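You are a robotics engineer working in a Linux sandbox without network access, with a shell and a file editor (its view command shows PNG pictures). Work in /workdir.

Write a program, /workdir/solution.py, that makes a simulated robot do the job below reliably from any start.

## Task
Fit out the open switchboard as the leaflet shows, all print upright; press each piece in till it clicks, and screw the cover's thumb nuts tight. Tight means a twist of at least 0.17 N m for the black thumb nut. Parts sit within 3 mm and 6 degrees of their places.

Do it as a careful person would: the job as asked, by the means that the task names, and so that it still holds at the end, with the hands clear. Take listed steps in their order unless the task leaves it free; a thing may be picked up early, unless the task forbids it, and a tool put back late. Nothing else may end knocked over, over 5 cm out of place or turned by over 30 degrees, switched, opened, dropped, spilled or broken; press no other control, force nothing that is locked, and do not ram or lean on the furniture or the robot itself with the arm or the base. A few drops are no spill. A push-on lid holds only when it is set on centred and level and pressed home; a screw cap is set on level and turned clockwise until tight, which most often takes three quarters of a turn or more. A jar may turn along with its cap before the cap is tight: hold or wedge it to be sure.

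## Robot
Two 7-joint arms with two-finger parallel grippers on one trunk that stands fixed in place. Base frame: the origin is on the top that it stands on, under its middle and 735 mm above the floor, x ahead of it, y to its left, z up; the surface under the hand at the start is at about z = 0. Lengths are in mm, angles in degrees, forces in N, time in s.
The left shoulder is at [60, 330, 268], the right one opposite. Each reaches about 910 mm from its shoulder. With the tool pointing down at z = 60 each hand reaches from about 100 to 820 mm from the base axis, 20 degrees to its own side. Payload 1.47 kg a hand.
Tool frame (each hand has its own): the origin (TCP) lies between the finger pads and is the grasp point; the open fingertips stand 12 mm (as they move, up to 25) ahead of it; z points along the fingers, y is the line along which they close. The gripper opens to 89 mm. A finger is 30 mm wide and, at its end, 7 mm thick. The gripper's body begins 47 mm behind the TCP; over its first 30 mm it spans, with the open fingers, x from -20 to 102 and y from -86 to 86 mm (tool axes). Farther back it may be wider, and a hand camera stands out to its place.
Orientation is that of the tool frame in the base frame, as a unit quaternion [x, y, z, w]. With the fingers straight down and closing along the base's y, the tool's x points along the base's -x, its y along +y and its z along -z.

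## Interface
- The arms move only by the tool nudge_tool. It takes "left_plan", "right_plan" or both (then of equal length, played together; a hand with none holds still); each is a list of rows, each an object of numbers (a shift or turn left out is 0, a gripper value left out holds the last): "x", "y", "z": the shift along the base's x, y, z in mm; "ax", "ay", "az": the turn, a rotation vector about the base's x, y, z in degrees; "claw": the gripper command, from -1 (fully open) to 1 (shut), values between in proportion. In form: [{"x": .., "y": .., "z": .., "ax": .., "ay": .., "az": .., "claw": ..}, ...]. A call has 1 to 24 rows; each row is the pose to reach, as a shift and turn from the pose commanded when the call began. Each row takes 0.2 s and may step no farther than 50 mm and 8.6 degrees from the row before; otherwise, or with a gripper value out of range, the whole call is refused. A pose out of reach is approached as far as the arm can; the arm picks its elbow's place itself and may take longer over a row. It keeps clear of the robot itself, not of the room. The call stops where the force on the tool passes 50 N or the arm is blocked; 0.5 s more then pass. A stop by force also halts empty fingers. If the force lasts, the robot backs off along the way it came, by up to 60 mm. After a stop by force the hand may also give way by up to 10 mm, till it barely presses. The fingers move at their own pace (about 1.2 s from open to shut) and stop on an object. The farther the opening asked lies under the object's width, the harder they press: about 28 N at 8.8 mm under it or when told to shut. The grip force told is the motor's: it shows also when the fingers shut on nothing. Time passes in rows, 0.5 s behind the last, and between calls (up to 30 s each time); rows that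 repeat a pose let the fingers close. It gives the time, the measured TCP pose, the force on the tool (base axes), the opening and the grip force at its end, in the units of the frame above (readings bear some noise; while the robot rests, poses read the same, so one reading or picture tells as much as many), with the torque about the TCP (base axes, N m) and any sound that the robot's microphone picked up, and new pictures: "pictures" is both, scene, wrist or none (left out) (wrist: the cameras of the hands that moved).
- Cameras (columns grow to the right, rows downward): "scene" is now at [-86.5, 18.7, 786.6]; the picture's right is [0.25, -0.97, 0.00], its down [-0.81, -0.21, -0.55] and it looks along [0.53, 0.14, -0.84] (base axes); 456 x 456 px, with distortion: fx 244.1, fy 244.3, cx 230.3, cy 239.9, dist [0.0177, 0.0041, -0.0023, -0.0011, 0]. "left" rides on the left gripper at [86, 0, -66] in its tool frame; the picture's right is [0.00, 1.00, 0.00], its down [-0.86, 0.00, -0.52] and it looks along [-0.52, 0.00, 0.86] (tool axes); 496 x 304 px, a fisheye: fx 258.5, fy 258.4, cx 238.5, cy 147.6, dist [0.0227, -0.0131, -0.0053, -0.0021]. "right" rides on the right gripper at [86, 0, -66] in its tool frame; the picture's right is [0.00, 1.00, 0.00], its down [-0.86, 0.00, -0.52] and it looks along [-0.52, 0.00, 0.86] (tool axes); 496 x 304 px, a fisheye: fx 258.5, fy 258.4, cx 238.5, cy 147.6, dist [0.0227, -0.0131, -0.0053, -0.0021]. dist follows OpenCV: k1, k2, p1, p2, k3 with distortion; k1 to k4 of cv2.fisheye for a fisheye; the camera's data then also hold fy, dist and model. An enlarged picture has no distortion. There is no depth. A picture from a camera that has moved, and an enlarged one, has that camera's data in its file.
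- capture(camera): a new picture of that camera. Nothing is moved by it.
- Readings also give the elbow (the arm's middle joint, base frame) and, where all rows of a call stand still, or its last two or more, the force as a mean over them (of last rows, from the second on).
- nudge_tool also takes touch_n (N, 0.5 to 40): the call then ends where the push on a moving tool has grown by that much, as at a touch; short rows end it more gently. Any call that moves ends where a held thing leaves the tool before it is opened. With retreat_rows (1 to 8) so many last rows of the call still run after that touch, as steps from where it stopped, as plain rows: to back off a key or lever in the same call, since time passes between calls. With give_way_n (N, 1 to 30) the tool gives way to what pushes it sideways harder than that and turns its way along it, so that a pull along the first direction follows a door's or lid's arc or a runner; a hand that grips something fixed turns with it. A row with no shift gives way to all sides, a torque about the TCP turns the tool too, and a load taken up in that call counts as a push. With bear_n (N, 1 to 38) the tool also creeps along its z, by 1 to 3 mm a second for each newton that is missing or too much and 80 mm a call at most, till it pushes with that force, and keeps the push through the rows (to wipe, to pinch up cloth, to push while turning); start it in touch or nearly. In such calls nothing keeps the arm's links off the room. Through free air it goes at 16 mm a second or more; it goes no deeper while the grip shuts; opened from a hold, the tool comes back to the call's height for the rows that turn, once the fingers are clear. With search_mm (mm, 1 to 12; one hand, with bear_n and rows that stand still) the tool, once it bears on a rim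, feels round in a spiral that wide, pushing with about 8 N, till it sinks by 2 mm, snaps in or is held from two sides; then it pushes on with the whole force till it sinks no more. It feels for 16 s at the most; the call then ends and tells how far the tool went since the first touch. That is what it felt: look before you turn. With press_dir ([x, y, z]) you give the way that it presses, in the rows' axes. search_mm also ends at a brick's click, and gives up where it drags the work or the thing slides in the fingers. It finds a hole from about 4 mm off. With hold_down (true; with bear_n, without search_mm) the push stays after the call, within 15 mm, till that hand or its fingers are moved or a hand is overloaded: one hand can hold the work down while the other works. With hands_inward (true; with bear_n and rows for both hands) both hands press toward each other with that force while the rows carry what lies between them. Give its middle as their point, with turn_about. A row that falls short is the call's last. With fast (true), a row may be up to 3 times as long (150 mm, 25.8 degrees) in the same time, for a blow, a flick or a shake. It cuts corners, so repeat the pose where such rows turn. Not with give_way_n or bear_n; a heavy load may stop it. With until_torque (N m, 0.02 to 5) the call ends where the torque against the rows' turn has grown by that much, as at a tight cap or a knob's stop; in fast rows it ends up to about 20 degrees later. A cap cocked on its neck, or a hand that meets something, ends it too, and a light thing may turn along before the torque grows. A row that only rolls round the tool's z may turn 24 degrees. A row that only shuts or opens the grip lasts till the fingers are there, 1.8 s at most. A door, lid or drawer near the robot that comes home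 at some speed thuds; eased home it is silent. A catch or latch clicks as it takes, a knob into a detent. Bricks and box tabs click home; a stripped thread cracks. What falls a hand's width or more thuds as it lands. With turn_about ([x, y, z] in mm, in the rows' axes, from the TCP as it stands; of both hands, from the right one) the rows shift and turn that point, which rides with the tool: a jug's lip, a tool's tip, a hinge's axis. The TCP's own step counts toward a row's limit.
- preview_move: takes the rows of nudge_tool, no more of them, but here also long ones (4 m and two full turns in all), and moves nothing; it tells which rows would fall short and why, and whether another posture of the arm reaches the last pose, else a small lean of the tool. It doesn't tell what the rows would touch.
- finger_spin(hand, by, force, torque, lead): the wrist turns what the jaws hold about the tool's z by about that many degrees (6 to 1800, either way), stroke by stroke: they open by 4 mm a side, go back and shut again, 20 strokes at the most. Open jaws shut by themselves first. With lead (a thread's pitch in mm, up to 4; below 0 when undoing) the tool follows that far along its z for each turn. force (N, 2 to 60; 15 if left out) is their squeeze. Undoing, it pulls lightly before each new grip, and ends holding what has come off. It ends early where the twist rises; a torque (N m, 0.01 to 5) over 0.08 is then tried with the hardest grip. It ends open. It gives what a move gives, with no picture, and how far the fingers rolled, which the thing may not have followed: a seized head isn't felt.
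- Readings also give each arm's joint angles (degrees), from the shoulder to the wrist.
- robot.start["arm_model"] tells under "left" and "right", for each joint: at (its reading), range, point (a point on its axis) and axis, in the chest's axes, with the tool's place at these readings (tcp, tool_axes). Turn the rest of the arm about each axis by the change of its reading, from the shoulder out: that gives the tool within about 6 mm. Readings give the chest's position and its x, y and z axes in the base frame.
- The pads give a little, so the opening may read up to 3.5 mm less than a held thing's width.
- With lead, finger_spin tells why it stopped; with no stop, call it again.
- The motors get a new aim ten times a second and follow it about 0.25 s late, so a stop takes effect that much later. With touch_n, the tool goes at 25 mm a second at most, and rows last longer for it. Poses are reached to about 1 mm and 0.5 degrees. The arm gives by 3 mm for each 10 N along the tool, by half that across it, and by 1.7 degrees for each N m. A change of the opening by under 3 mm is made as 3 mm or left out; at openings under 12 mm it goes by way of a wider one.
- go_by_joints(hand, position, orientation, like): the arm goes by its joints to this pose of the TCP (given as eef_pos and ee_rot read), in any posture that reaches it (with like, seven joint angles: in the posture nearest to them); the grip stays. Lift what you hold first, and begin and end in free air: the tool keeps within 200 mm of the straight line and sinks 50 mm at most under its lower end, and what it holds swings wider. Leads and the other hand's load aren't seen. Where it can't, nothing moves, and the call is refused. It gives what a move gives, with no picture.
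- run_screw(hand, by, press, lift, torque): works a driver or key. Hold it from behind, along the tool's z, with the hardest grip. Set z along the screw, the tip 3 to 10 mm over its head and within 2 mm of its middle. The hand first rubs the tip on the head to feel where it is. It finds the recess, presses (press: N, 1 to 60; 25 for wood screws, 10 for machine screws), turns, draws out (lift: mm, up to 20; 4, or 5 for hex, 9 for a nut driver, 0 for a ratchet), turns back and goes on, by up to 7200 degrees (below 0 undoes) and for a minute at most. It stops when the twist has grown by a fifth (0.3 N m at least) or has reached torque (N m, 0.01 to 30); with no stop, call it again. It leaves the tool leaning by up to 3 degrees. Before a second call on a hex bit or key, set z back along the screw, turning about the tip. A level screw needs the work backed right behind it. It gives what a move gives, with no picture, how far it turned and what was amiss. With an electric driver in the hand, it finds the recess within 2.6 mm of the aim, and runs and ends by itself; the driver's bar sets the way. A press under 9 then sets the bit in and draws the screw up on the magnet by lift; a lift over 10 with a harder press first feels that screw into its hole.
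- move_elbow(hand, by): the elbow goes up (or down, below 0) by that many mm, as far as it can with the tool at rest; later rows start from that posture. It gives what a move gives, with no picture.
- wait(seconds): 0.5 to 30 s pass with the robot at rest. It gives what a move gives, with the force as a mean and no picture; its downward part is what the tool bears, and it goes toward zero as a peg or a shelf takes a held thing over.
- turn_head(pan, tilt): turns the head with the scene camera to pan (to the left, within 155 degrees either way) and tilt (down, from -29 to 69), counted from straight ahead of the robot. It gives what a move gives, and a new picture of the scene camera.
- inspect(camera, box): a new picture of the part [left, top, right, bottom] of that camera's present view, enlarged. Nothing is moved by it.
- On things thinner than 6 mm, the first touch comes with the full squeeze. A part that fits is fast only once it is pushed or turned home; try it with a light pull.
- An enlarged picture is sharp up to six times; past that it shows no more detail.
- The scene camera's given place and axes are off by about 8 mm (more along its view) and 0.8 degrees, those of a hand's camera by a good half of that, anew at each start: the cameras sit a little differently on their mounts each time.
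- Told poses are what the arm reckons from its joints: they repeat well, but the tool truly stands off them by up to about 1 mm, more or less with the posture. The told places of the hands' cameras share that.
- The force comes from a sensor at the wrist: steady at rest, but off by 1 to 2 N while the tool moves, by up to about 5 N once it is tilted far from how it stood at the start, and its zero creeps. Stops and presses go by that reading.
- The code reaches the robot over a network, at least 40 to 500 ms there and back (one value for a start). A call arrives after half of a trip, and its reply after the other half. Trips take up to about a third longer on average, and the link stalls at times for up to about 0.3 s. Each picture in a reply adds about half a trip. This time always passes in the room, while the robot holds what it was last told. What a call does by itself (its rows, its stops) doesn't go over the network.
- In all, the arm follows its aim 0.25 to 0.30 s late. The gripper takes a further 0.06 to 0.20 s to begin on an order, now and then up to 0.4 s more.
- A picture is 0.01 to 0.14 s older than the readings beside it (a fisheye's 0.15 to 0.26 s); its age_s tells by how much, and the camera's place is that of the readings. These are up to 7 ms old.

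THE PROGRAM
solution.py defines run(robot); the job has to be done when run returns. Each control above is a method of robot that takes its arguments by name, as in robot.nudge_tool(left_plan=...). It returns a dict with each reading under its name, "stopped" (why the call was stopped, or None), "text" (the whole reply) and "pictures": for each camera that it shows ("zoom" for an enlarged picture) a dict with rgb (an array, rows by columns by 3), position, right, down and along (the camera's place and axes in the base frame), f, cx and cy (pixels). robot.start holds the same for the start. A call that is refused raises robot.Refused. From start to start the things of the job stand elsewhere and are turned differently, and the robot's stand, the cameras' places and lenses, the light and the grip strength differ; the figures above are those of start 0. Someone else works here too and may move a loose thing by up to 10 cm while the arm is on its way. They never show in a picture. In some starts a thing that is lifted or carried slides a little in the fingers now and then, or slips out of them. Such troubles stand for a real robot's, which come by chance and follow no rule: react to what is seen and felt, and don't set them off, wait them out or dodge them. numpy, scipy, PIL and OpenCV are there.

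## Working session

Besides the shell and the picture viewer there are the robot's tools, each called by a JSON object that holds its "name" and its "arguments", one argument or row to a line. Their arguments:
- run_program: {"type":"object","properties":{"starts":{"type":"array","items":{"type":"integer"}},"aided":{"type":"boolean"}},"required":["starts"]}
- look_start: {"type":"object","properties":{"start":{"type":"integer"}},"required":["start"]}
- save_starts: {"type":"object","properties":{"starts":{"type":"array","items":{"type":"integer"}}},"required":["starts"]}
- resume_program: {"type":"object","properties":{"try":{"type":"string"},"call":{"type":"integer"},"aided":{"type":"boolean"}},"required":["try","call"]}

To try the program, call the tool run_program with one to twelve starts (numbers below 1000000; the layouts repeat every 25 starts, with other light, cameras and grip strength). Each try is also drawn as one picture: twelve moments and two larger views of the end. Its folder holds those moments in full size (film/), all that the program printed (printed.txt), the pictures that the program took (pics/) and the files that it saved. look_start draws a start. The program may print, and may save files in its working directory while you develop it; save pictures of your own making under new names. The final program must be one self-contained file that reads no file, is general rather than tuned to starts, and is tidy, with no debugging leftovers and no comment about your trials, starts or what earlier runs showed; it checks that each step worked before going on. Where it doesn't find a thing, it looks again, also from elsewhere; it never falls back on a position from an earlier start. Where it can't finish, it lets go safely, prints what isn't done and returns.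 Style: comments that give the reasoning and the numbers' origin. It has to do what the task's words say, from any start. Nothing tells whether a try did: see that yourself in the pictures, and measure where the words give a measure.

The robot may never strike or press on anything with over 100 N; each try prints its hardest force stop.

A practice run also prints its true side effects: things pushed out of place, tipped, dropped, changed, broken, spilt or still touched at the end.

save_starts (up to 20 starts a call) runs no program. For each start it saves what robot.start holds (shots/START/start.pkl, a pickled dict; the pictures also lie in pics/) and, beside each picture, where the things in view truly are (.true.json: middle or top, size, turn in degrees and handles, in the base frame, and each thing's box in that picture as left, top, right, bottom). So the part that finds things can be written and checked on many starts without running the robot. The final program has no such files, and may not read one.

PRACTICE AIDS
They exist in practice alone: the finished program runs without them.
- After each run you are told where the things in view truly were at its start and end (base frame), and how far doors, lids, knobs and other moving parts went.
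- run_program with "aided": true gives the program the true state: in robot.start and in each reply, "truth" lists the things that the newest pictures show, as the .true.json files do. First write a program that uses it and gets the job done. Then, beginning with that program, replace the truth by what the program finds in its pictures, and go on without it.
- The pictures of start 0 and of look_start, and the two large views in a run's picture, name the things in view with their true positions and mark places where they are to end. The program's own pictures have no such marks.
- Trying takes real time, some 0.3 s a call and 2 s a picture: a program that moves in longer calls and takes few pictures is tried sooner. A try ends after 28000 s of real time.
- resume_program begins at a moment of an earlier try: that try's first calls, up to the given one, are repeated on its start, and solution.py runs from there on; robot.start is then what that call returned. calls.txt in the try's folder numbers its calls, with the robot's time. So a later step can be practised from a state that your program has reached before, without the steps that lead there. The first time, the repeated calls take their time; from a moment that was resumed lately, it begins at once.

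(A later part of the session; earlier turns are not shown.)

```bash
cd /workdir && ls && cat build.sh && cat src/1_frames.py src/2_shapes.py
```

```text
base.py
boxfit.pkl
build.sh
cal.pkl
fitbox.py
fitbox2.py
fitcover.py
fitparts.py
fitparts2.py
geo.py
gm.py
kin.py
lab.pkl
lab.py
lay.py
mont.py
mos.py
partfit.pkl
pics
pk.py
runs
shots
sol.py
solution.py
src
start0
survey.py
t10.py
t11.py
t2.py
t3.py
t4.py
t5.py
t6.py
t7.py
t8.py
t9.py
tab.py
tri.py
tv.py
v
#!/bin/bash
cd /workdir; python3 - <<'P'
import glob
open('sol.py','w').write('\n\n'.join(open(f).read() for f in sorted(glob.glob('src/[0-9]*.py'))))
P
if [ "$1" = go ]; then cp sol.py solution.py; elif [ -n "$1" ]; then cat sol.py $1 > solution.py; fi
"""Fits out the switchboard as its leaflet shows.

Both hand cameras are calibrated on the switchboard itself, then every piece is found by
fitting its measured shape to the pictures.  The left hand fits all pieces from above.  A piece
that lies on its side is picked by the right hand and handed over; one that is out of reach or
hemmed in is first moved to a free spot.  Lengths are in mm, angles in degrees, forces in N.
"""
import collections
import functools
import itertools

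import cv2
import numpy as np
from numpy.linalg import inv, norm
from scipy.optimize import least_squares
from scipy.spatial.transform import Rotation

# ---------------------------------------------------------------------------------------------
# Frames: a pose is a 4 x 4 matrix.
# ---------------------------------------------------------------------------------------------
AXES = X, Y, Z = np.eye(3)


def frame(at=(0, 0, 0), turn=(0, 0, 0)):
    """The pose with this origin and this rotation vector."""
    pose = np.eye(4)
    pose[:3, :3] = Rotation.from_rotvec(turn, degrees=True).as_matrix()
    pose[:3, 3] = at
    return pose


def from_axes(at, x, y, z):
    return np.vstack([np.column_stack([x, y, z, at]), [0, 0, 0, 1]]).astype(float)


def put(pose, points):
    """Points of the pose's own frame, in the outer frame."""
    return np.asarray(points) @ pose[:3, :3].T + pose[:3, 3]


def turned(pose, about, turn):
    """The pose turned about a point; point and rotation vector are in the outer frame."""
    return frame(about, turn) @ frame(-np.asarray(about)) @ pose


def turn_between(a, b):
    """The rotation vector, in the outer frame, that takes pose a to pose b."""
    return Rotation.from_matrix(b[:3, :3] @ a[:3, :3].T).as_rotvec(degrees=True)


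def unit(v):
    return v / (norm(v, axis=-1, keepdims=True) + 1e-9)
# ---------------------------------------------------------------------------------------------
# Shapes.  All sizes are measured from enlarged pictures, to about 0.2 mm.
# ---------------------------------------------------------------------------------------------
COLOURS = WOOD, WHITE, DARK, ORANGE, RED, YELLOW, GREEN, BLUE, KHAKI, RUST, METAL = range(11)


class Solid:
    """A shape made of blocks (colour, x0, x1, y0, y1, z0, z1), with an eighth entry for the
    axis of a round one.  A later block paints over an earlier one, which makes labels."""

    def __init__(self, blocks, step=3.0):
        spans = np.array([block[1:7] for block in blocks], float).reshape(-1, 3, 2)
        self.mid, self.half = spans.mean(2), np.ptp(spans, axis=2) / 2
        self.paint = np.array([block[0] for block in blocks])
        self.radial = np.array([1 - AXES[b[7]] if len(b) > 7 else 0 * X for b in blocks])
        self.low, self.high = spans.min((0, 2)), spans.max((0, 2))
        self.centre, self.radius = (self.low + self.high) / 2, norm(self.high - self.low) / 2
        self.step = step

    def block_at(self, points):
        """The index of the last block that holds each point, or -1."""
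        q = (points[:, None] - self.mid) / self.half
        inside = (abs(q) < 1).all(2) & (norm(q * self.radial, axis=2) < 1)
        return np.where(inside, np.arange(len(self.mid)), -1).max(1)

    def _grid(self, block, fixed):
        """Points on a block with the given axes held at +-1, and the normals of those faces."""
        counts = np.ceil(2 * self.half[block] / self.step).astype(int)
        ticks = [[fixed[a]] if a in fixed else (np.arange(n) + .5) / n * 2 - 1
                 for a, n in enumerate(counts)]
        q = np.array(list(itertools.product(*ticks)), float)
        radial = self.radial[block]
        outward = unit(q * radial)
        q = q * (1 - radial) + outward * abs(q * radial).max(1, keepdims=True)
        normals = [outward if radial[a] else np.tile(AXES[a] * side, (len(q), 1))
                   for a, side in fixed.items()]
        return self.mid[block] + q * self.half[block], normals

    def faces(self):
        """Points on the outer faces: position, normal, colour and the area each stands for."""
        found = []
        for block, axis, side in itertools.product(range(len(self.mid)), range(3), (-1, 1)):
            p, (n,) = self._grid(block, {axis: side})
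            area = 4 * self.half[block].prod() / self.half[block, axis] / len(p)
            bare = (self.block_at(p + .02 * n) < 0) & (self.block_at(p - .02 * n) == block)
            found.append(np.c_[p, n, np.tile([self.paint[block], area], (len(p), 1))][bare])
        found = np.vstack(found)
        return found[:, :3], found[:, 3:6], found[:, 6].astype(int), found[:, 7]

    def edges(self):
        """Points on creases and colour borders: position and the two faces' normals."""
        found = []
        for block, a in itertools.product(range(len(self.mid)), range(3)):
            b = (a + 1) % 3
            if self.half[block, (a + 2) % 3] < .7 or self.radial[block, [a, b]].all():
                continue
            for sa, sb in itertools.product((-1, 1), repeat=2):
                p, (n, m) = self._grid(block, {a: sa, b: sb})
                around = np.array([self.block_at(p + .02 * (i * n + j * m))
                                   for i, j in ((-1, -1), (-1, 1), (1, -1), (1, 1))])
                around = np.sort(np.where(around < 0, -1, self.paint[around]), 0)
                filled = (around >= 0).sum(0)
                shows = (filled % 2 == 1) | (filled == 2) & (around[2] != around[3])
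                # Only a ridge is seen from where one of its own faces is; the ray test
                # decides for the others.
                found.append(np.c_[p, n, m, filled == 1][shows])
        found = np.vstack(found)
        return found[:, :3], found[:, 3:6], found[:, 6:9], found[:, 9] > 0

    def skin(self):
        return np.vstack([self.faces[0], self.edges[0]])

    def hides(self, points, eye):
        """Whether the solid lies between each point and the eye (both in its own frame)."""
        ray = (eye - points).astype(np.float32)
        start = (points + .4 * unit(ray)).astype(np.float32)
        half = self.half * (1 - .3 * self.radial)  # the square inside a round block
        enter, leave = 0., 1 - 30 / norm(ray, axis=1)[:, None]  # not the camera's own housing
        for a in range(3):
            pace = 1 / (ray[:, a, None] + 1e-6)
            middle = (self.mid[:, a].astype(np.float32) - start[:, a, None]) * pace
            spread = half[:, a].astype(np.float32) * abs(pace)
            enter, leave = np.maximum(enter, middle - spread), np.minimum(leave, middle + spread)
        return (enter < leave).any(1)

    def distance(self, points):
        """How far each point (in its own frame) is from the blocks; below 0 inside."""
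        out = abs(points[:, None] - self.mid) - self.half
        return (norm(np.maximum(out, 0), axis=2) + np.minimum(out.max(2), 0)).min(1)


def rod(colour, x, y, radius, z0, z1):
    return colour, x - radius, x + radius, y - radius, y + radius, z0, z1, 2


def module_body(half):
    """A rail module up to its shoulders.  The frames of all pieces have x along the rail, y
    towards the box's back wall and z up from their underside."""
    poles = (0,) if half < 10 else (-9, 9)
    return ([(WHITE, -half, half, -40, 40, 6, 44)]
            + [(WHITE, -half, half, 18 * s, 40 * s, 0, 6) for s in (-1, 1)]
            + [rod(METAL, x, y, 4, 43.7, 44) for x in poles for y in (-31, 31)])


def switch(half, colour):
    return Solid(module_body(half) + [
        (WHITE, -half, half, -22.4, 22.4, 44, 66),
        (colour, .7 - half, half - .7, 16.6, 21.7, 65.7, 66),
        (colour, 2.4 - half, half - 2.4, -16.7, -7.3, 66, 74.5)])


def surge_base():
    walls = [(WHITE, x0, x1, -20, 20, 22, 44) for x0, x1 in ((-17.8, -16), (-1.5, 1.5), (16, 17.8))]
    ends = [(WHITE, -17.8, 17.8, y0 * s, y1 * s, 22, top)
            for s in (-1, 1) for y0, y1, top in ((20, 40, 44), (20, 22.5, 56))]
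    return Solid([(WHITE, -17.8, 17.8, -40, 40, 6, 22)] + walls + ends + module_body(17.8)[1:]
                 + [(ORANGE, -10, 10, -40, -39.7, 29, 39)])


def terminal_bar(colour):
    return Solid([(colour, -32, 32, -5.5, 5.5, 0, 16.2), (METAL, -29.8, 29.8, -3.2, 3.2, 16.2, 21.1)])


STUDS = (-146.3, 45.6), (146.3, 45.6)
BOX_TOP, RAIL_TOP = 52.1, 11.5
SHAPES = {
    "blue bar": terminal_bar(BLUE),
    "green bar": terminal_bar(GREEN),
    "entry plate": Solid([(DARK, -40, 40, -2, 2, 0, 34.3)]
                         + [(DARK, x - 7, x + 7, -5, 5, 10.3, 24.3, 1) for x in (-21, 0, 21)], step=2),
    "main switch": switch(17.8, RED),
    "leakage switch": switch(17.8, DARK),
    "surge base": surge_base(),
    "cartridge": Solid([(ORANGE, -6.9, 6.9, -19.4, 19.4, 0, 49.8),
                        (GREEN, -4, 4, -5, 5, 49.5, 49.8)]),
    "green breaker": switch(8.8, GREEN),
    "blue breaker": switch(8.8, BLUE),
    "yellow breaker": switch(8.8, YELLOW),
    "cover": Solid([(WHITE, -162, 162, 23.5 * s, 93 * s, 0, 3) for s in (-1, 1)]
                   + [(WHITE, 128.5 * s, 162 * s, -23.5, 23.5, 0, 3) for s in (-1, 1)]
                   + [(WHITE, 45 * s, 95 * s, 56.5 * s, 63.5 * s, 3, 22) for s in (-1, 1)]
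                   + [rod(METAL, x, y, 3.75, 2.7, 3) for x, y in STUDS]
                   + [rod(YELLOW, 110, -72, 7, 2.7, 3)], step=5),
    "nut": Solid([rod(DARK, 0, 0, 12.5, 0, 17)], step=2),
    "blank": Solid([(WHITE, -8.5, 8.5, -22.4, 22.4, 0, 23), (WHITE, -8.5, 8.5, -26.3, 26.3, 8, 10)],
                   step=2),
}
BOX = Solid(
    [(WHITE, -162, 162, -93, 93, 0, 4), (WHITE, -162, 162, -93, -89, 4, BOX_TOP),
     (WHITE, -41, 41, 89, 93, 4, 17.5), (KHAKI, -127, 127, -17.5, 17.5, 4, RAIL_TOP)]
    + [block for s, colour in ((-1, BLUE), (1, GREEN)) for block in (
        (WHITE, 158 * s, 162 * s, -89, 89, 4, BOX_TOP),              # end wall
        (WHITE, 41 * s, 162 * s, 89, 93, 4, BOX_TOP),                # back wall beside the slot
        (WHITE, 35 * s, 46 * s, 93.6, 96.8, 17.5, BOX_TOP),          # the slot's guides
        (WHITE, 35 * s, 46 * s, 85.4, 88.5, 17.5, BOX_TOP),
        (WHITE, 127 * s, 133 * s, -20, 20, 4, 26.5),                 # the rail's end stop
        (WHITE, 49.6 * s, 120.5 * s, 55.7, 73.1, 4, 25.2),           # the bar's holder and its rim
        (colour, 49.6 * s, 120.5 * s, 55.7, 58, 25.2, 31.3),
        (colour, 49.6 * s, 120.5 * s, 70.8, 73.1, 25.2, 31.3),
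        (colour, 49.6 * s, 52 * s, 58, 70.8, 25.2, 31.3),
        (colour, 118.1 * s, 120.5 * s, 58, 70.8, 25.2, 31.3),
        rod(WHITE, 146.3 * s, 45.6, 6.5, 4, BOX_TOP),                # post and stud
        rod(METAL, 146.3 * s, 45.6, 3, BOX_TOP, 65.5),
        (METAL, 162 * s, 184 * s, -11, 11, 0, 3))],                  # the tab it is screwed down by
    step=5)


def fingertip(opening):
    """How far the fingertips stand ahead of the TCP: they swing on an arc as they close."""
    return 25 - .0029 * (opening - 22) ** 2


@functools.lru_cache(None)
def gripper(opening, sweep=0):
    """The hand in its tool frame, drawn out backwards by the way it comes along z."""
    inner, tip = opening / 2, fingertip(opening)
    blocks = [(-22, 28, -54, 54, -150, -47), (-53, 0, -18, 18, -118, -79),  # body, its rear box
              (28, 109, -14, 14, -98, -63), (-45, 45, -45, 45, -250, -150)]  # camera, wrist
    for s in (-1, 1):
        blocks += [(-15, 15, s * inner, s * (inner + 7), tip - 39, tip),             # pad
                   (-8, 8, s * (inner + 7), s * (inner + 13), tip - 43, tip - 7),    # its backing
                   (-12, 12, s * inner, s * (inner + 18), tip - 50, tip - 36),       # knuckle
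                   (-12, 12, s * max(inner - 10, 0), s * (inner + 35), -70, tip - 47),  # links
                   (-12, 12, 0, s * max(55, inner + 45), -90, tip - 58)]
    return Solid([(DARK, *b[:4], b[4] - sweep, b[5]) for b in blocks], step=6)
```

```bash
cd /workdir && cat src/3_vision.py
```

```text
# ---------------------------------------------------------------------------------------------
# Pictures: colours, edges, and fitting a shape to them.
# ---------------------------------------------------------------------------------------------
# Each colour from glare through full light to deep shade, as measured on the pieces: (log
# brightness, log red/green, log blue/green) against the picture's white.
SHADES = {
    WOOD: [(-.21, .1, -.11), (-.33, .15, -.19), (-.53, .2, -.26), (-.98, .22, -.3), (-1.4, .23, -.3)],
    WHITE: [(.11, -.01, .01), (.01, 0, 0), (-.23, .02, -.03), (-.4, .06, -.08), (-.63, .09, -.11)],
    DARK: [(-.45, .01, -.01), (-.8, .03, -.03), (-1.26, .07, -.07), (-1.9, .06, -.05)],
    ORANGE: [(-.11, .26, -.09), (-.26, .39, -.2), (-.37, .47, -.31), (-.83, .55, -.51), (-1.2, .68, -.87)],
    RED: [(-.13, .27, -.01), (-.35, .43, -.05), (-.51, .65, -.1), (-.94, .74, -.22), (-1.2, .82, -.25)],
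    YELLOW: [(-.06, .08, -.16), (-.15, .14, -.28), (-.25, .18, -.4), (-.36, .2, -.53), (-.75, .26, -.82)],
    GREEN: [(-.18, -.12, -.09), (-.46, -.26, -.23), (-.61, -.4, -.32), (-.73, -.48, -.38), (-1.3, -.42, -.43)],
    BLUE: [(-.24, -.04, .07), (-.4, -.15, .19), (-.5, -.25, .27), (-.83, -.35, .33), (-1.4, -.22, .2)],
    KHAKI: [(.01, .01, -.07), (-.14, .03, -.11), (-.28, .04, -.16), (-.57, .07, -.25)],
    RUST: [(-.75, .16, -.05), (-1, .22, -.08), (-1.3, .28, -.13)],  # the scrap tray
}
LOOK_LOW, LOOK_STEP, LOOK_COUNT = np.array([[-2.2, -.8, -1.2], [.08, .015, .015], [32, 128, 128]], np.float32)


@functools.cache
def colour_table():
    """How well each colour suits (0 to 255) a grid of looks."""
    looks = np.indices(LOOK_COUNT.astype(int), np.float32).reshape(3, -1).T * LOOK_STEP + LOOK_LOW
    table = np.zeros((len(looks), len(COLOURS)), np.float32)
    for colour, knots in SHADES.items():
        shades = np.vstack([np.linspace(a, b, 4) for a, b in zip(knots, knots[1:])]).astype(np.float32)
        for shade in shades:
            # The hue scatters more in the shade, where grain tells, and in strong colours.
            scatter = .018 + .025 * max(-shade[0], 0) + .06 * norm(shade[1:])
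            off = (((looks - shade) / np.float32([.15, scatter, scatter])) ** 2).sum(1)
            table[:, colour] = np.maximum(table[:, colour], (1 + off / 8) ** -5.5 / scatter)  # Student's t
    table /= table.max(1, keepdims=True)  # so a look that two colours share counts for both
    table[:, METAL] = .5  # it mirrors whatever is near, so it speaks neither for nor against
    return (table * 255).astype(np.uint8).reshape(*LOOK_COUNT.astype(int), -1)


class Camera:
    """A hand camera: how it truly sits against its told place, and its colour cast."""

    def __init__(self):
        self.error, self.calibrated, self.white = np.eye(4), False, None

    def balance(self, views):
        """The white pieces are the bluest things on the wooden top."""
        pixels = np.vstack([view.rgb[::4, ::4].reshape(-1, 3) for view in views]).astype(float)
        low, high = np.percentile(pixels[:, 2], (90, 98))
        self.white = pixels[(pixels[:, 2] >= low) & (pixels[:, 2] <= high)].mean(0)


class View:
    """An enlarged picture (these have no distortion) and the hands that may stand in it."""

    def __init__(self, picture, camera, hands):
        self.rgb, self.camera, self.hands = picture["rgb"], camera, hands
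        u, _, vt = np.linalg.svd(np.column_stack([picture[k] for k in ("right", "down", "along")]))
        self.told = from_axes(picture["position"], *(u @ vt).T)
        self.f, self.centre = picture["f"], np.array([picture["cx"], picture["cy"]])
        self.size = np.array(self.rgb.shape[1::-1])

    @property
    def pose(self):
        return self.told @ self.camera.error

    def project(self, points):
        """Pixels of base-frame points, and the millimetres that a pixel spans there."""
        q = put(inv(self.pose), points)
        scale = np.maximum(q[:, 2], 1) / self.f
        return q[:, :2] / scale[:, None] + self.centre, scale

    def rays(self, pixels):
        return unit(np.c_[(pixels - self.centre) / self.f, np.ones(len(pixels))]) @ self.pose[:3, :3].T

    def takes_in(self, centre, radius):
        """Whether any of this ball is in the picture."""
        pixels, scale = self.project([centre])
        return (abs(pixels - self.size / 2) < self.size / 2 + radius / scale).all()

    def colours(self):
        smooth = cv2.GaussianBlur(self.rgb.astype(np.float32), (0, 0), 1)
        looks = np.log((smooth / np.float32(self.camera.white) + .03) / 1.03) \
            @ np.float32([[1 / 3, 1, 0], [1 / 3, -1, -1], [1 / 3, 0, 1]])
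        cells = np.clip(np.rint((looks - LOOK_LOW) / LOOK_STEP), 0, LOOK_COUNT - 1).astype(int)
        return colour_table()[cells[..., 0], cells[..., 1], cells[..., 2]]

    def slopes(self):
        """Gradients across and down; the root evens out their size in light and shade."""
        smooth = cv2.GaussianBlur(np.sqrt(self.rgb.astype(np.float32) * 255), (0, 0), 1)
        return [cv2.Sobel(smooth, -1, *d, scale=1 / 8) for d in ((1, 0), (0, 1))]

    def lines(self):
        """How clear an edge there is (0 to 255) along each of six level directions."""
        middle = self.pose[:3, 3] + 300 * self.pose[:3, 2]
        ways = [[np.cos(a), np.sin(a), 0] for a in np.arange(6) * np.pi / 6]
        (gx, gy), lines = self.slopes, []
        for tx, ty in np.float32(unit(self.project(middle + ways)[0] - self.centre)):
            strength = norm(gy * tx - gx * ty, axis=2) - 2 * norm(gx * tx + gy * ty, axis=2)
            lines.append(cv2.dilate(np.uint8(np.clip(strength - 1, 0, 2.5) * 102), np.ones((3, 3))))
        return lines

    def open_sky(self):
        """255 where no hand stands in the picture."""
        rows, columns = np.indices(self.size[::-1] // 8) * 8 + 4
        rays = self.rays(np.c_[columns.ravel(), rows.ravel()])
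        free = self.sees(self.pose[:3, 3] + rays * 200, []).reshape(rows.shape)
        free = cv2.erode(free.astype(np.uint8) * 255, np.ones((3, 3)))
        return cv2.resize(free, tuple(self.size), interpolation=cv2.INTER_NEAREST)

    def sees(self, points, things):
        """Which base-frame points are in the picture and behind no hand and none of things."""
        pixels, _ = self.project(points)
        seen = ((pixels > 3) & (pixels < self.size - 4)).all(1)
        eye = self.pose[:3, 3]
        for solid, pose in things + self.hands:
            rays, to = unit(points - eye), put(pose, solid.centre) - eye
            near = seen & (to @ to - (rays @ to) ** 2 < solid.radius ** 2)
            if near.any():
                back = inv(pose)
                seen[near] = ~solid.hides(put(back, points[near]), put(back, eye))
        return seen


def edge_clues(view, solid, pose, others, reach):
    """For each edge point in sight: how the picture's edge moves with a shift and a turn of the
    solid about its centre, and where within reach (mm) the picture has edges, and how clear."""
    local, n, m, ridge = solid.edges
    eye = view.pose[:3, 3]
    sight = unit(put(inv(pose), eye) - local)
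    points, along = put(pose, local), np.cross(n, m)
    # An edge seen nearly end on has no direction in the picture.
    use = (~ridge | (np.maximum((sight * n).sum(1), (sight * m).sum(1)) > 0)) \
        & (abs((sight * along).sum(1)) < .97)
    use[use] = view.sees(points[use], [(solid, pose)] + others)
    if use.sum() < 8:
        return None
    points, along = points[use], along[use] @ pose[:3, :3].T
    across = unit(np.cross(along, points - eye))
    pixels, scale = view.project(points)
    step = view.project(points + across)[0] - pixels
    tangent = unit(view.project(points + along)[0] - pixels)
    offsets = np.linspace(-reach, reach, int(np.clip(2.5 * reach / scale.mean(), 9, 41)))
    where = (pixels[:, None] + offsets[:, None] * step[:, None]).astype(np.float32)
    gx, gy = (cv2.remap(g, where, None, cv2.INTER_CUBIC) for g in view.slopes)
    tx, ty = tangent.T[:, :, None, None].astype(np.float32)
    strength = norm(gy * tx - gx * ty, axis=2) - norm(gx * tx + gy * ty, axis=2)
    a, b, c = strength[:, :-2], strength[:, 1:-1], strength[:, 2:]
    found = offsets[1:-1] + (offsets[1] - offsets[0]) * (a - c) / np.minimum(a - 2 * b + c, -1e-6) / 2
    clarity = np.where((b > a) & (b >= c), np.clip((b - 1) / 8, 0, 1), 0)  # grain stays under 1
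    best = np.argsort(-clarity, 1)[:, :5]
    lever = np.radians(np.cross(points - put(pose, solid.centre), across))
    return (np.c_[across, lever], np.take_along_axis(np.clip(found, -reach, reach), best, 1),
            np.take_along_axis(clarity, best, 1), scale)


def fit(views, solid, pose, others=(), loose=(5, 5, 5, 5, 5, 5), axes=np.eye(4), reaches=(5, 2.5, 1.5)):
    """The pose near the given one at which the solid's edges lie on the pictures' edges, and
    the share of its edges that then do.  loose is how far it is expected to be off, as a shift
    along and a turn about the given axes."""
    centre = put(pose, solid.centre)
    views = [view for view in views if view.takes_in(centre, solid.radius)]
    # The arm's told pose is off by some 0.1 degrees with its posture, so each of several views
    # may see the solid shifted by that much.  These shifts follow the pose's six unknowns.
    drifts = [.002 * norm(view.pose[:3, 3] - centre) if len(views) > 1 else .01 for view in views]
    prior = np.diag(np.r_[loose, np.repeat(drifts, 3)] ** -2.)
    basis = np.kron(np.eye(2), axes[:3, :3])
    prior[:6, :6] = basis @ prior[:6, :6] @ basis.T
    total, share = np.zeros(len(prior)), 0.
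    for reach in reaches:
        clues = []
        for k, view in enumerate(views):
            own = slice(6 + 3 * k, 9 + 3 * k)
            clue = edge_clues(view, solid, frame(total[own]) @ pose, list(others), reach)
            if clue:
                moves = np.zeros((len(clue[0]), len(total)))
                moves[:, :6], moves[:, own] = clue[0], clue[0][:, :3]
                clues.append((moves, *clue[1:]))
        if not clues:
            return pose, 0.
        moves, found, clarity, scale = map(np.concatenate, zip(*clues))
        change = np.zeros(len(total))
        # Every edge in reach pulls, weighted by how near it is, and that nearness is asked for
        # more and more strictly; so a wrong first match doesn't stick.
        for spread in np.geomspace(reach / 2, reach / 5, 8):
            spread = np.maximum(spread, .7 * scale)[:, None]
            match = clarity * np.exp(-((found - (moves @ change)[:, None]) / spread) ** 2 / 2)
            weight = match / (match.sum(1, keepdims=True) + .1) / spread ** 2
            weight *= .2  # neighbouring points share their errors: five count as one
            change = np.linalg.solve(moves.T @ (moves * weight.sum(1)[:, None]) + prior,
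                                     moves.T @ (weight * found).sum(1) - prior @ total)
        total += change
        pose = frame(change[:3]) @ turned(pose, put(pose, solid.centre), change[3:6])
        miss = (found - (moves @ change)[:, None]) / np.maximum(.5, .8 * scale)[:, None]
        share = (np.minimum(3 * clarity, 1) * np.exp(-miss ** 2 / 2)).max(1).mean()
    return pose, share


def colour_votes(views, solid, pose, others=()):
    """For each colour: the area in sight (mm2, summed over the views) that should have it, and
    how much of that does."""
    local, normals, paint, area = solid.faces
    points = put(pose, local)
    due, met = np.zeros((2, len(COLOURS)))
    for view in views:
        facing = (unit(put(inv(pose), view.pose[:3, 3]) - local) * normals).sum(1)
        use = facing > .1
        use[use] = view.sees(points[use], [(solid, pose)] + list(others))
        column, row = np.rint(view.project(points[use])[0]).astype(int).T
        shown = area[use] * facing[use]
        due += np.bincount(paint[use], shown, len(COLOURS))
        met += np.bincount(paint[use], shown * view.colours[row, column, paint[use]] / 255, len(COLOURS))
    return due, met


class Slices:
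    """Level cuts through the room: how far all the views agree that a spot has a colour.  A top
    face shows sharply in the cut at its own height and is blurred in all others."""
    CELL = 2.0

    def __init__(self, views, middle, radius):
        self.views, self.cuts = views, {}
        self.corner = np.array(middle[:2]) - radius
        self.count = int(2 * radius / self.CELL)

    def cells(self, points):
        """Rows and columns of base-frame points; those outside go to the border."""
        cells = np.rint((points[..., :2] - self.corner) / self.CELL).astype(int)
        return tuple(np.moveaxis(np.clip(cells, 0, self.count - 1), -1, 0)[::-1])

    def lay(self, view, image, height):
        """An image of this view laid on the level plane, and where the view shows that plane."""
        plane = np.array([[self.CELL, 0, self.corner[0]], [0, self.CELL, self.corner[1]],
                          [0, 0, height], [0, 0, 1]])
        lens = np.array([[view.f, 0, view.centre[0]], [0, view.f, view.centre[1]], [0, 0, 1]])
        laid, seen = cv2.split(cv2.warpPerspective(
            cv2.merge([image, view.open_sky]), lens @ inv(view.pose)[:3] @ plane,
            (self.count, self.count), flags=cv2.INTER_LINEAR | cv2.WARP_INVERSE_MAP))
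        return laid * (seen == 255), seen == 255

    def cut(self, height, colour):
        key = 3 * round(height / 3), colour
        if key not in self.cuts:
            chance, seen = map(np.array, zip(*(self.lay(view, view.colours[..., colour], key[0])
                                               for view in self.views)))
            mean = chance.sum(0, np.float32) / np.maximum(seen.sum(0, np.uint8), 1)
            least = np.where(seen, chance, 255).min(0)
            self.cuts[key] = np.where(seen.any(0), (mean + least) / 510, np.float32(.49))
        return self.cuts[key]

    def line_cuts(self, height):
        key = 3 * round(height / 3), "lines"
        if key not in self.cuts:
            self.cuts[key] = np.zeros((6, self.count, self.count), np.float32)
            for k, cut in enumerate(self.cuts[key]):
                clear, seen = map(np.array, zip(*(self.lay(view, view.lines[k], key[0]) for view in self.views)))
                cut += clear.sum(0, np.float32) / np.maximum(seen.sum(0, np.uint8), 1) / 255
        return self.cuts[key]

    def bare(self):
        """Where some view sees the wooden top."""
        wood = np.max([self.lay(view, view.colours[..., WOOD], 0)[0] for view in self.views], 0)
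        _, labels, stats, _ = cv2.connectedComponentsWithStats(np.uint8(wood > 200), connectivity=4)
        return (wood > 200) & (stats[labels, cv2.CC_STAT_AREA] > 400)  # not specks, such as rust

    def grown(self, cells, radius):
        """The cells within this distance of the given ones."""
        return cv2.distanceTransform(np.uint8(~cells), cv2.DIST_L2, 5) * self.CELL <= radius

    def tops(self, things):
        """The height of the known things over each cell."""
        tops = np.zeros((self.count, self.count), np.float32)
        for solid, pose in things:
            points = put(pose, solid.skin)
            np.maximum.at(tops, self.cells(points), points[:, 2])
        return cv2.morphologyEx(tops, cv2.MORPH_CLOSE, np.ones((3, 3)))

    def search(self, solid, rest, within):
        """Scores and poses, made from rest by a turn about z and a level shift, where the solid's
        top faces have their colours and edges, and a rim around them has other colours."""
        pattern = top_pattern(solid, rest)
        anchor, _, colour, _ = pattern[0]
        yaws = np.radians(np.arange(0, 360, min(6, 250 / solid.radius)))
        cells = np.flatnonzero((self.cut(anchor[2], colour) > (.5 if colour == WHITE else .1)) & within)
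        cell, yaw = (a.ravel().astype(np.int32) for a in np.meshgrid(cells, np.arange(len(yaws))))
        score = np.zeros(len(cell), np.float32)
        for k, (spot, sign, colour, way) in enumerate(pattern):
            shift = complex(*(spot - anchor)[:2]) * np.exp(1j * yaws) / self.CELL
            shift = np.rint(shift.imag) * self.count + np.rint(shift.real)
            if colour is None:
                cut = self.line_cuts(spot[2])
                shift += np.rint((way + yaws) * 6 / np.pi) % 6 * self.count ** 2
            else:
                cut = self.cut(spot[2], colour)
            score += sign * cut.take(cell + shift.astype(np.int32)[yaw], mode="clip")
            if k % 18 == 17:  # drop the hopeless early; a perfect match scores 2 for each 3 spots
                keep = score > .2 * (k - 8)
                cell, yaw, score = cell[keep], yaw[keep], score[keep]
        score *= 1.5 / len(pattern)
        facing = np.exp(1j * yaws[yaw])
        origin = complex(*self.corner) + self.CELL * (cell % self.count + 1j * (cell // self.count)) \
            - facing * complex(*anchor[:2])
        middle = origin + facing * complex(*put(rest, solid.centre)[:2])
        poses, hits = [], np.zeros(len(score))
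        while score.max(initial=0) > 0:
            k = score.argmax()
            poses.append((score[k], frame([origin[k].real, origin[k].imag, 0], Z * np.degrees(yaws[yaw[k]])) @ rest))
            near = abs(middle - middle[k]) < max(solid.radius / 2, 15)
            hits += near
            score[near & (abs(facing - facing[k]) < .7) | (hits > 1)] = 0  # two turns for one place
        return poses


def top_pattern(solid, rest, count=48):
    """What shows of a resting solid from above, as (spot, sign, colour, direction), by turns: a
    spot just under a top face, one just outside of it, and one on an edge."""
    local, normals, paint, area = solid.faces
    back = inv(rest)
    eye = put(back, [0, 0, 1e5])
    up = (normals @ rest[2, :3] > .8) & ~solid.hides(local, eye) & (paint != METAL)
    spots, paint, area = put(rest, local[up]), paint[up], area[up]
    rim = np.vstack([spots + (2.5 + solid.step / 2) * way for way in (X, Y, -X, -Y)])
    outside = (solid.distance(put(back, rim - Z)) > 2) & ~solid.hides(put(back, rim), eye)
    rim, rim_paint = rim[outside], np.tile(paint, 4)[outside]
    # A thin top is easily missed, while a spot a little deeper is covered from all sides.
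    blocks = solid.block_at(local[up] - .02 * normals[up])
    spots[:, 2] -= np.minimum(solid.half[blocks] @ abs(rest[2, :3]), 3)
    local, n, m, _ = solid.edges
    along = np.cross(n, m) @ rest[:3, :3].T
    level = (abs(along[:, 2]) < .1) & (np.maximum(n @ rest[2, :3], m @ rest[2, :3]) > .8) & ~solid.hides(local, eye)
    edges, ways = put(rest, local[level]), np.arctan2(along[level, 1], along[level, 0])
    # A small patch of colour says more than its area.
    shares = np.bincount(paint, area, len(COLOURS)) ** .4
    dice = np.random.default_rng(0)
    inner, outer = (dice.choice(len(p), count, p=p / p.sum()) for p in (
        shares[c] / np.bincount(c)[c] for c in (paint, rim_paint)))
    # The first spot anchors the search: it is the one nearest to the middle.
    inner = np.roll(inner, -int(norm((spots[inner] - put(rest, solid.centre))[:, :2], axis=1).argmin()))
    return [entry for i, o, e in zip(inner, outer, dice.choice(len(edges), count)) for entry in (
        (spots[i], 1, paint[i], None), (rim[o], -1, rim_paint[o], None), (edges[e], 1, None, ways[e]))]
```

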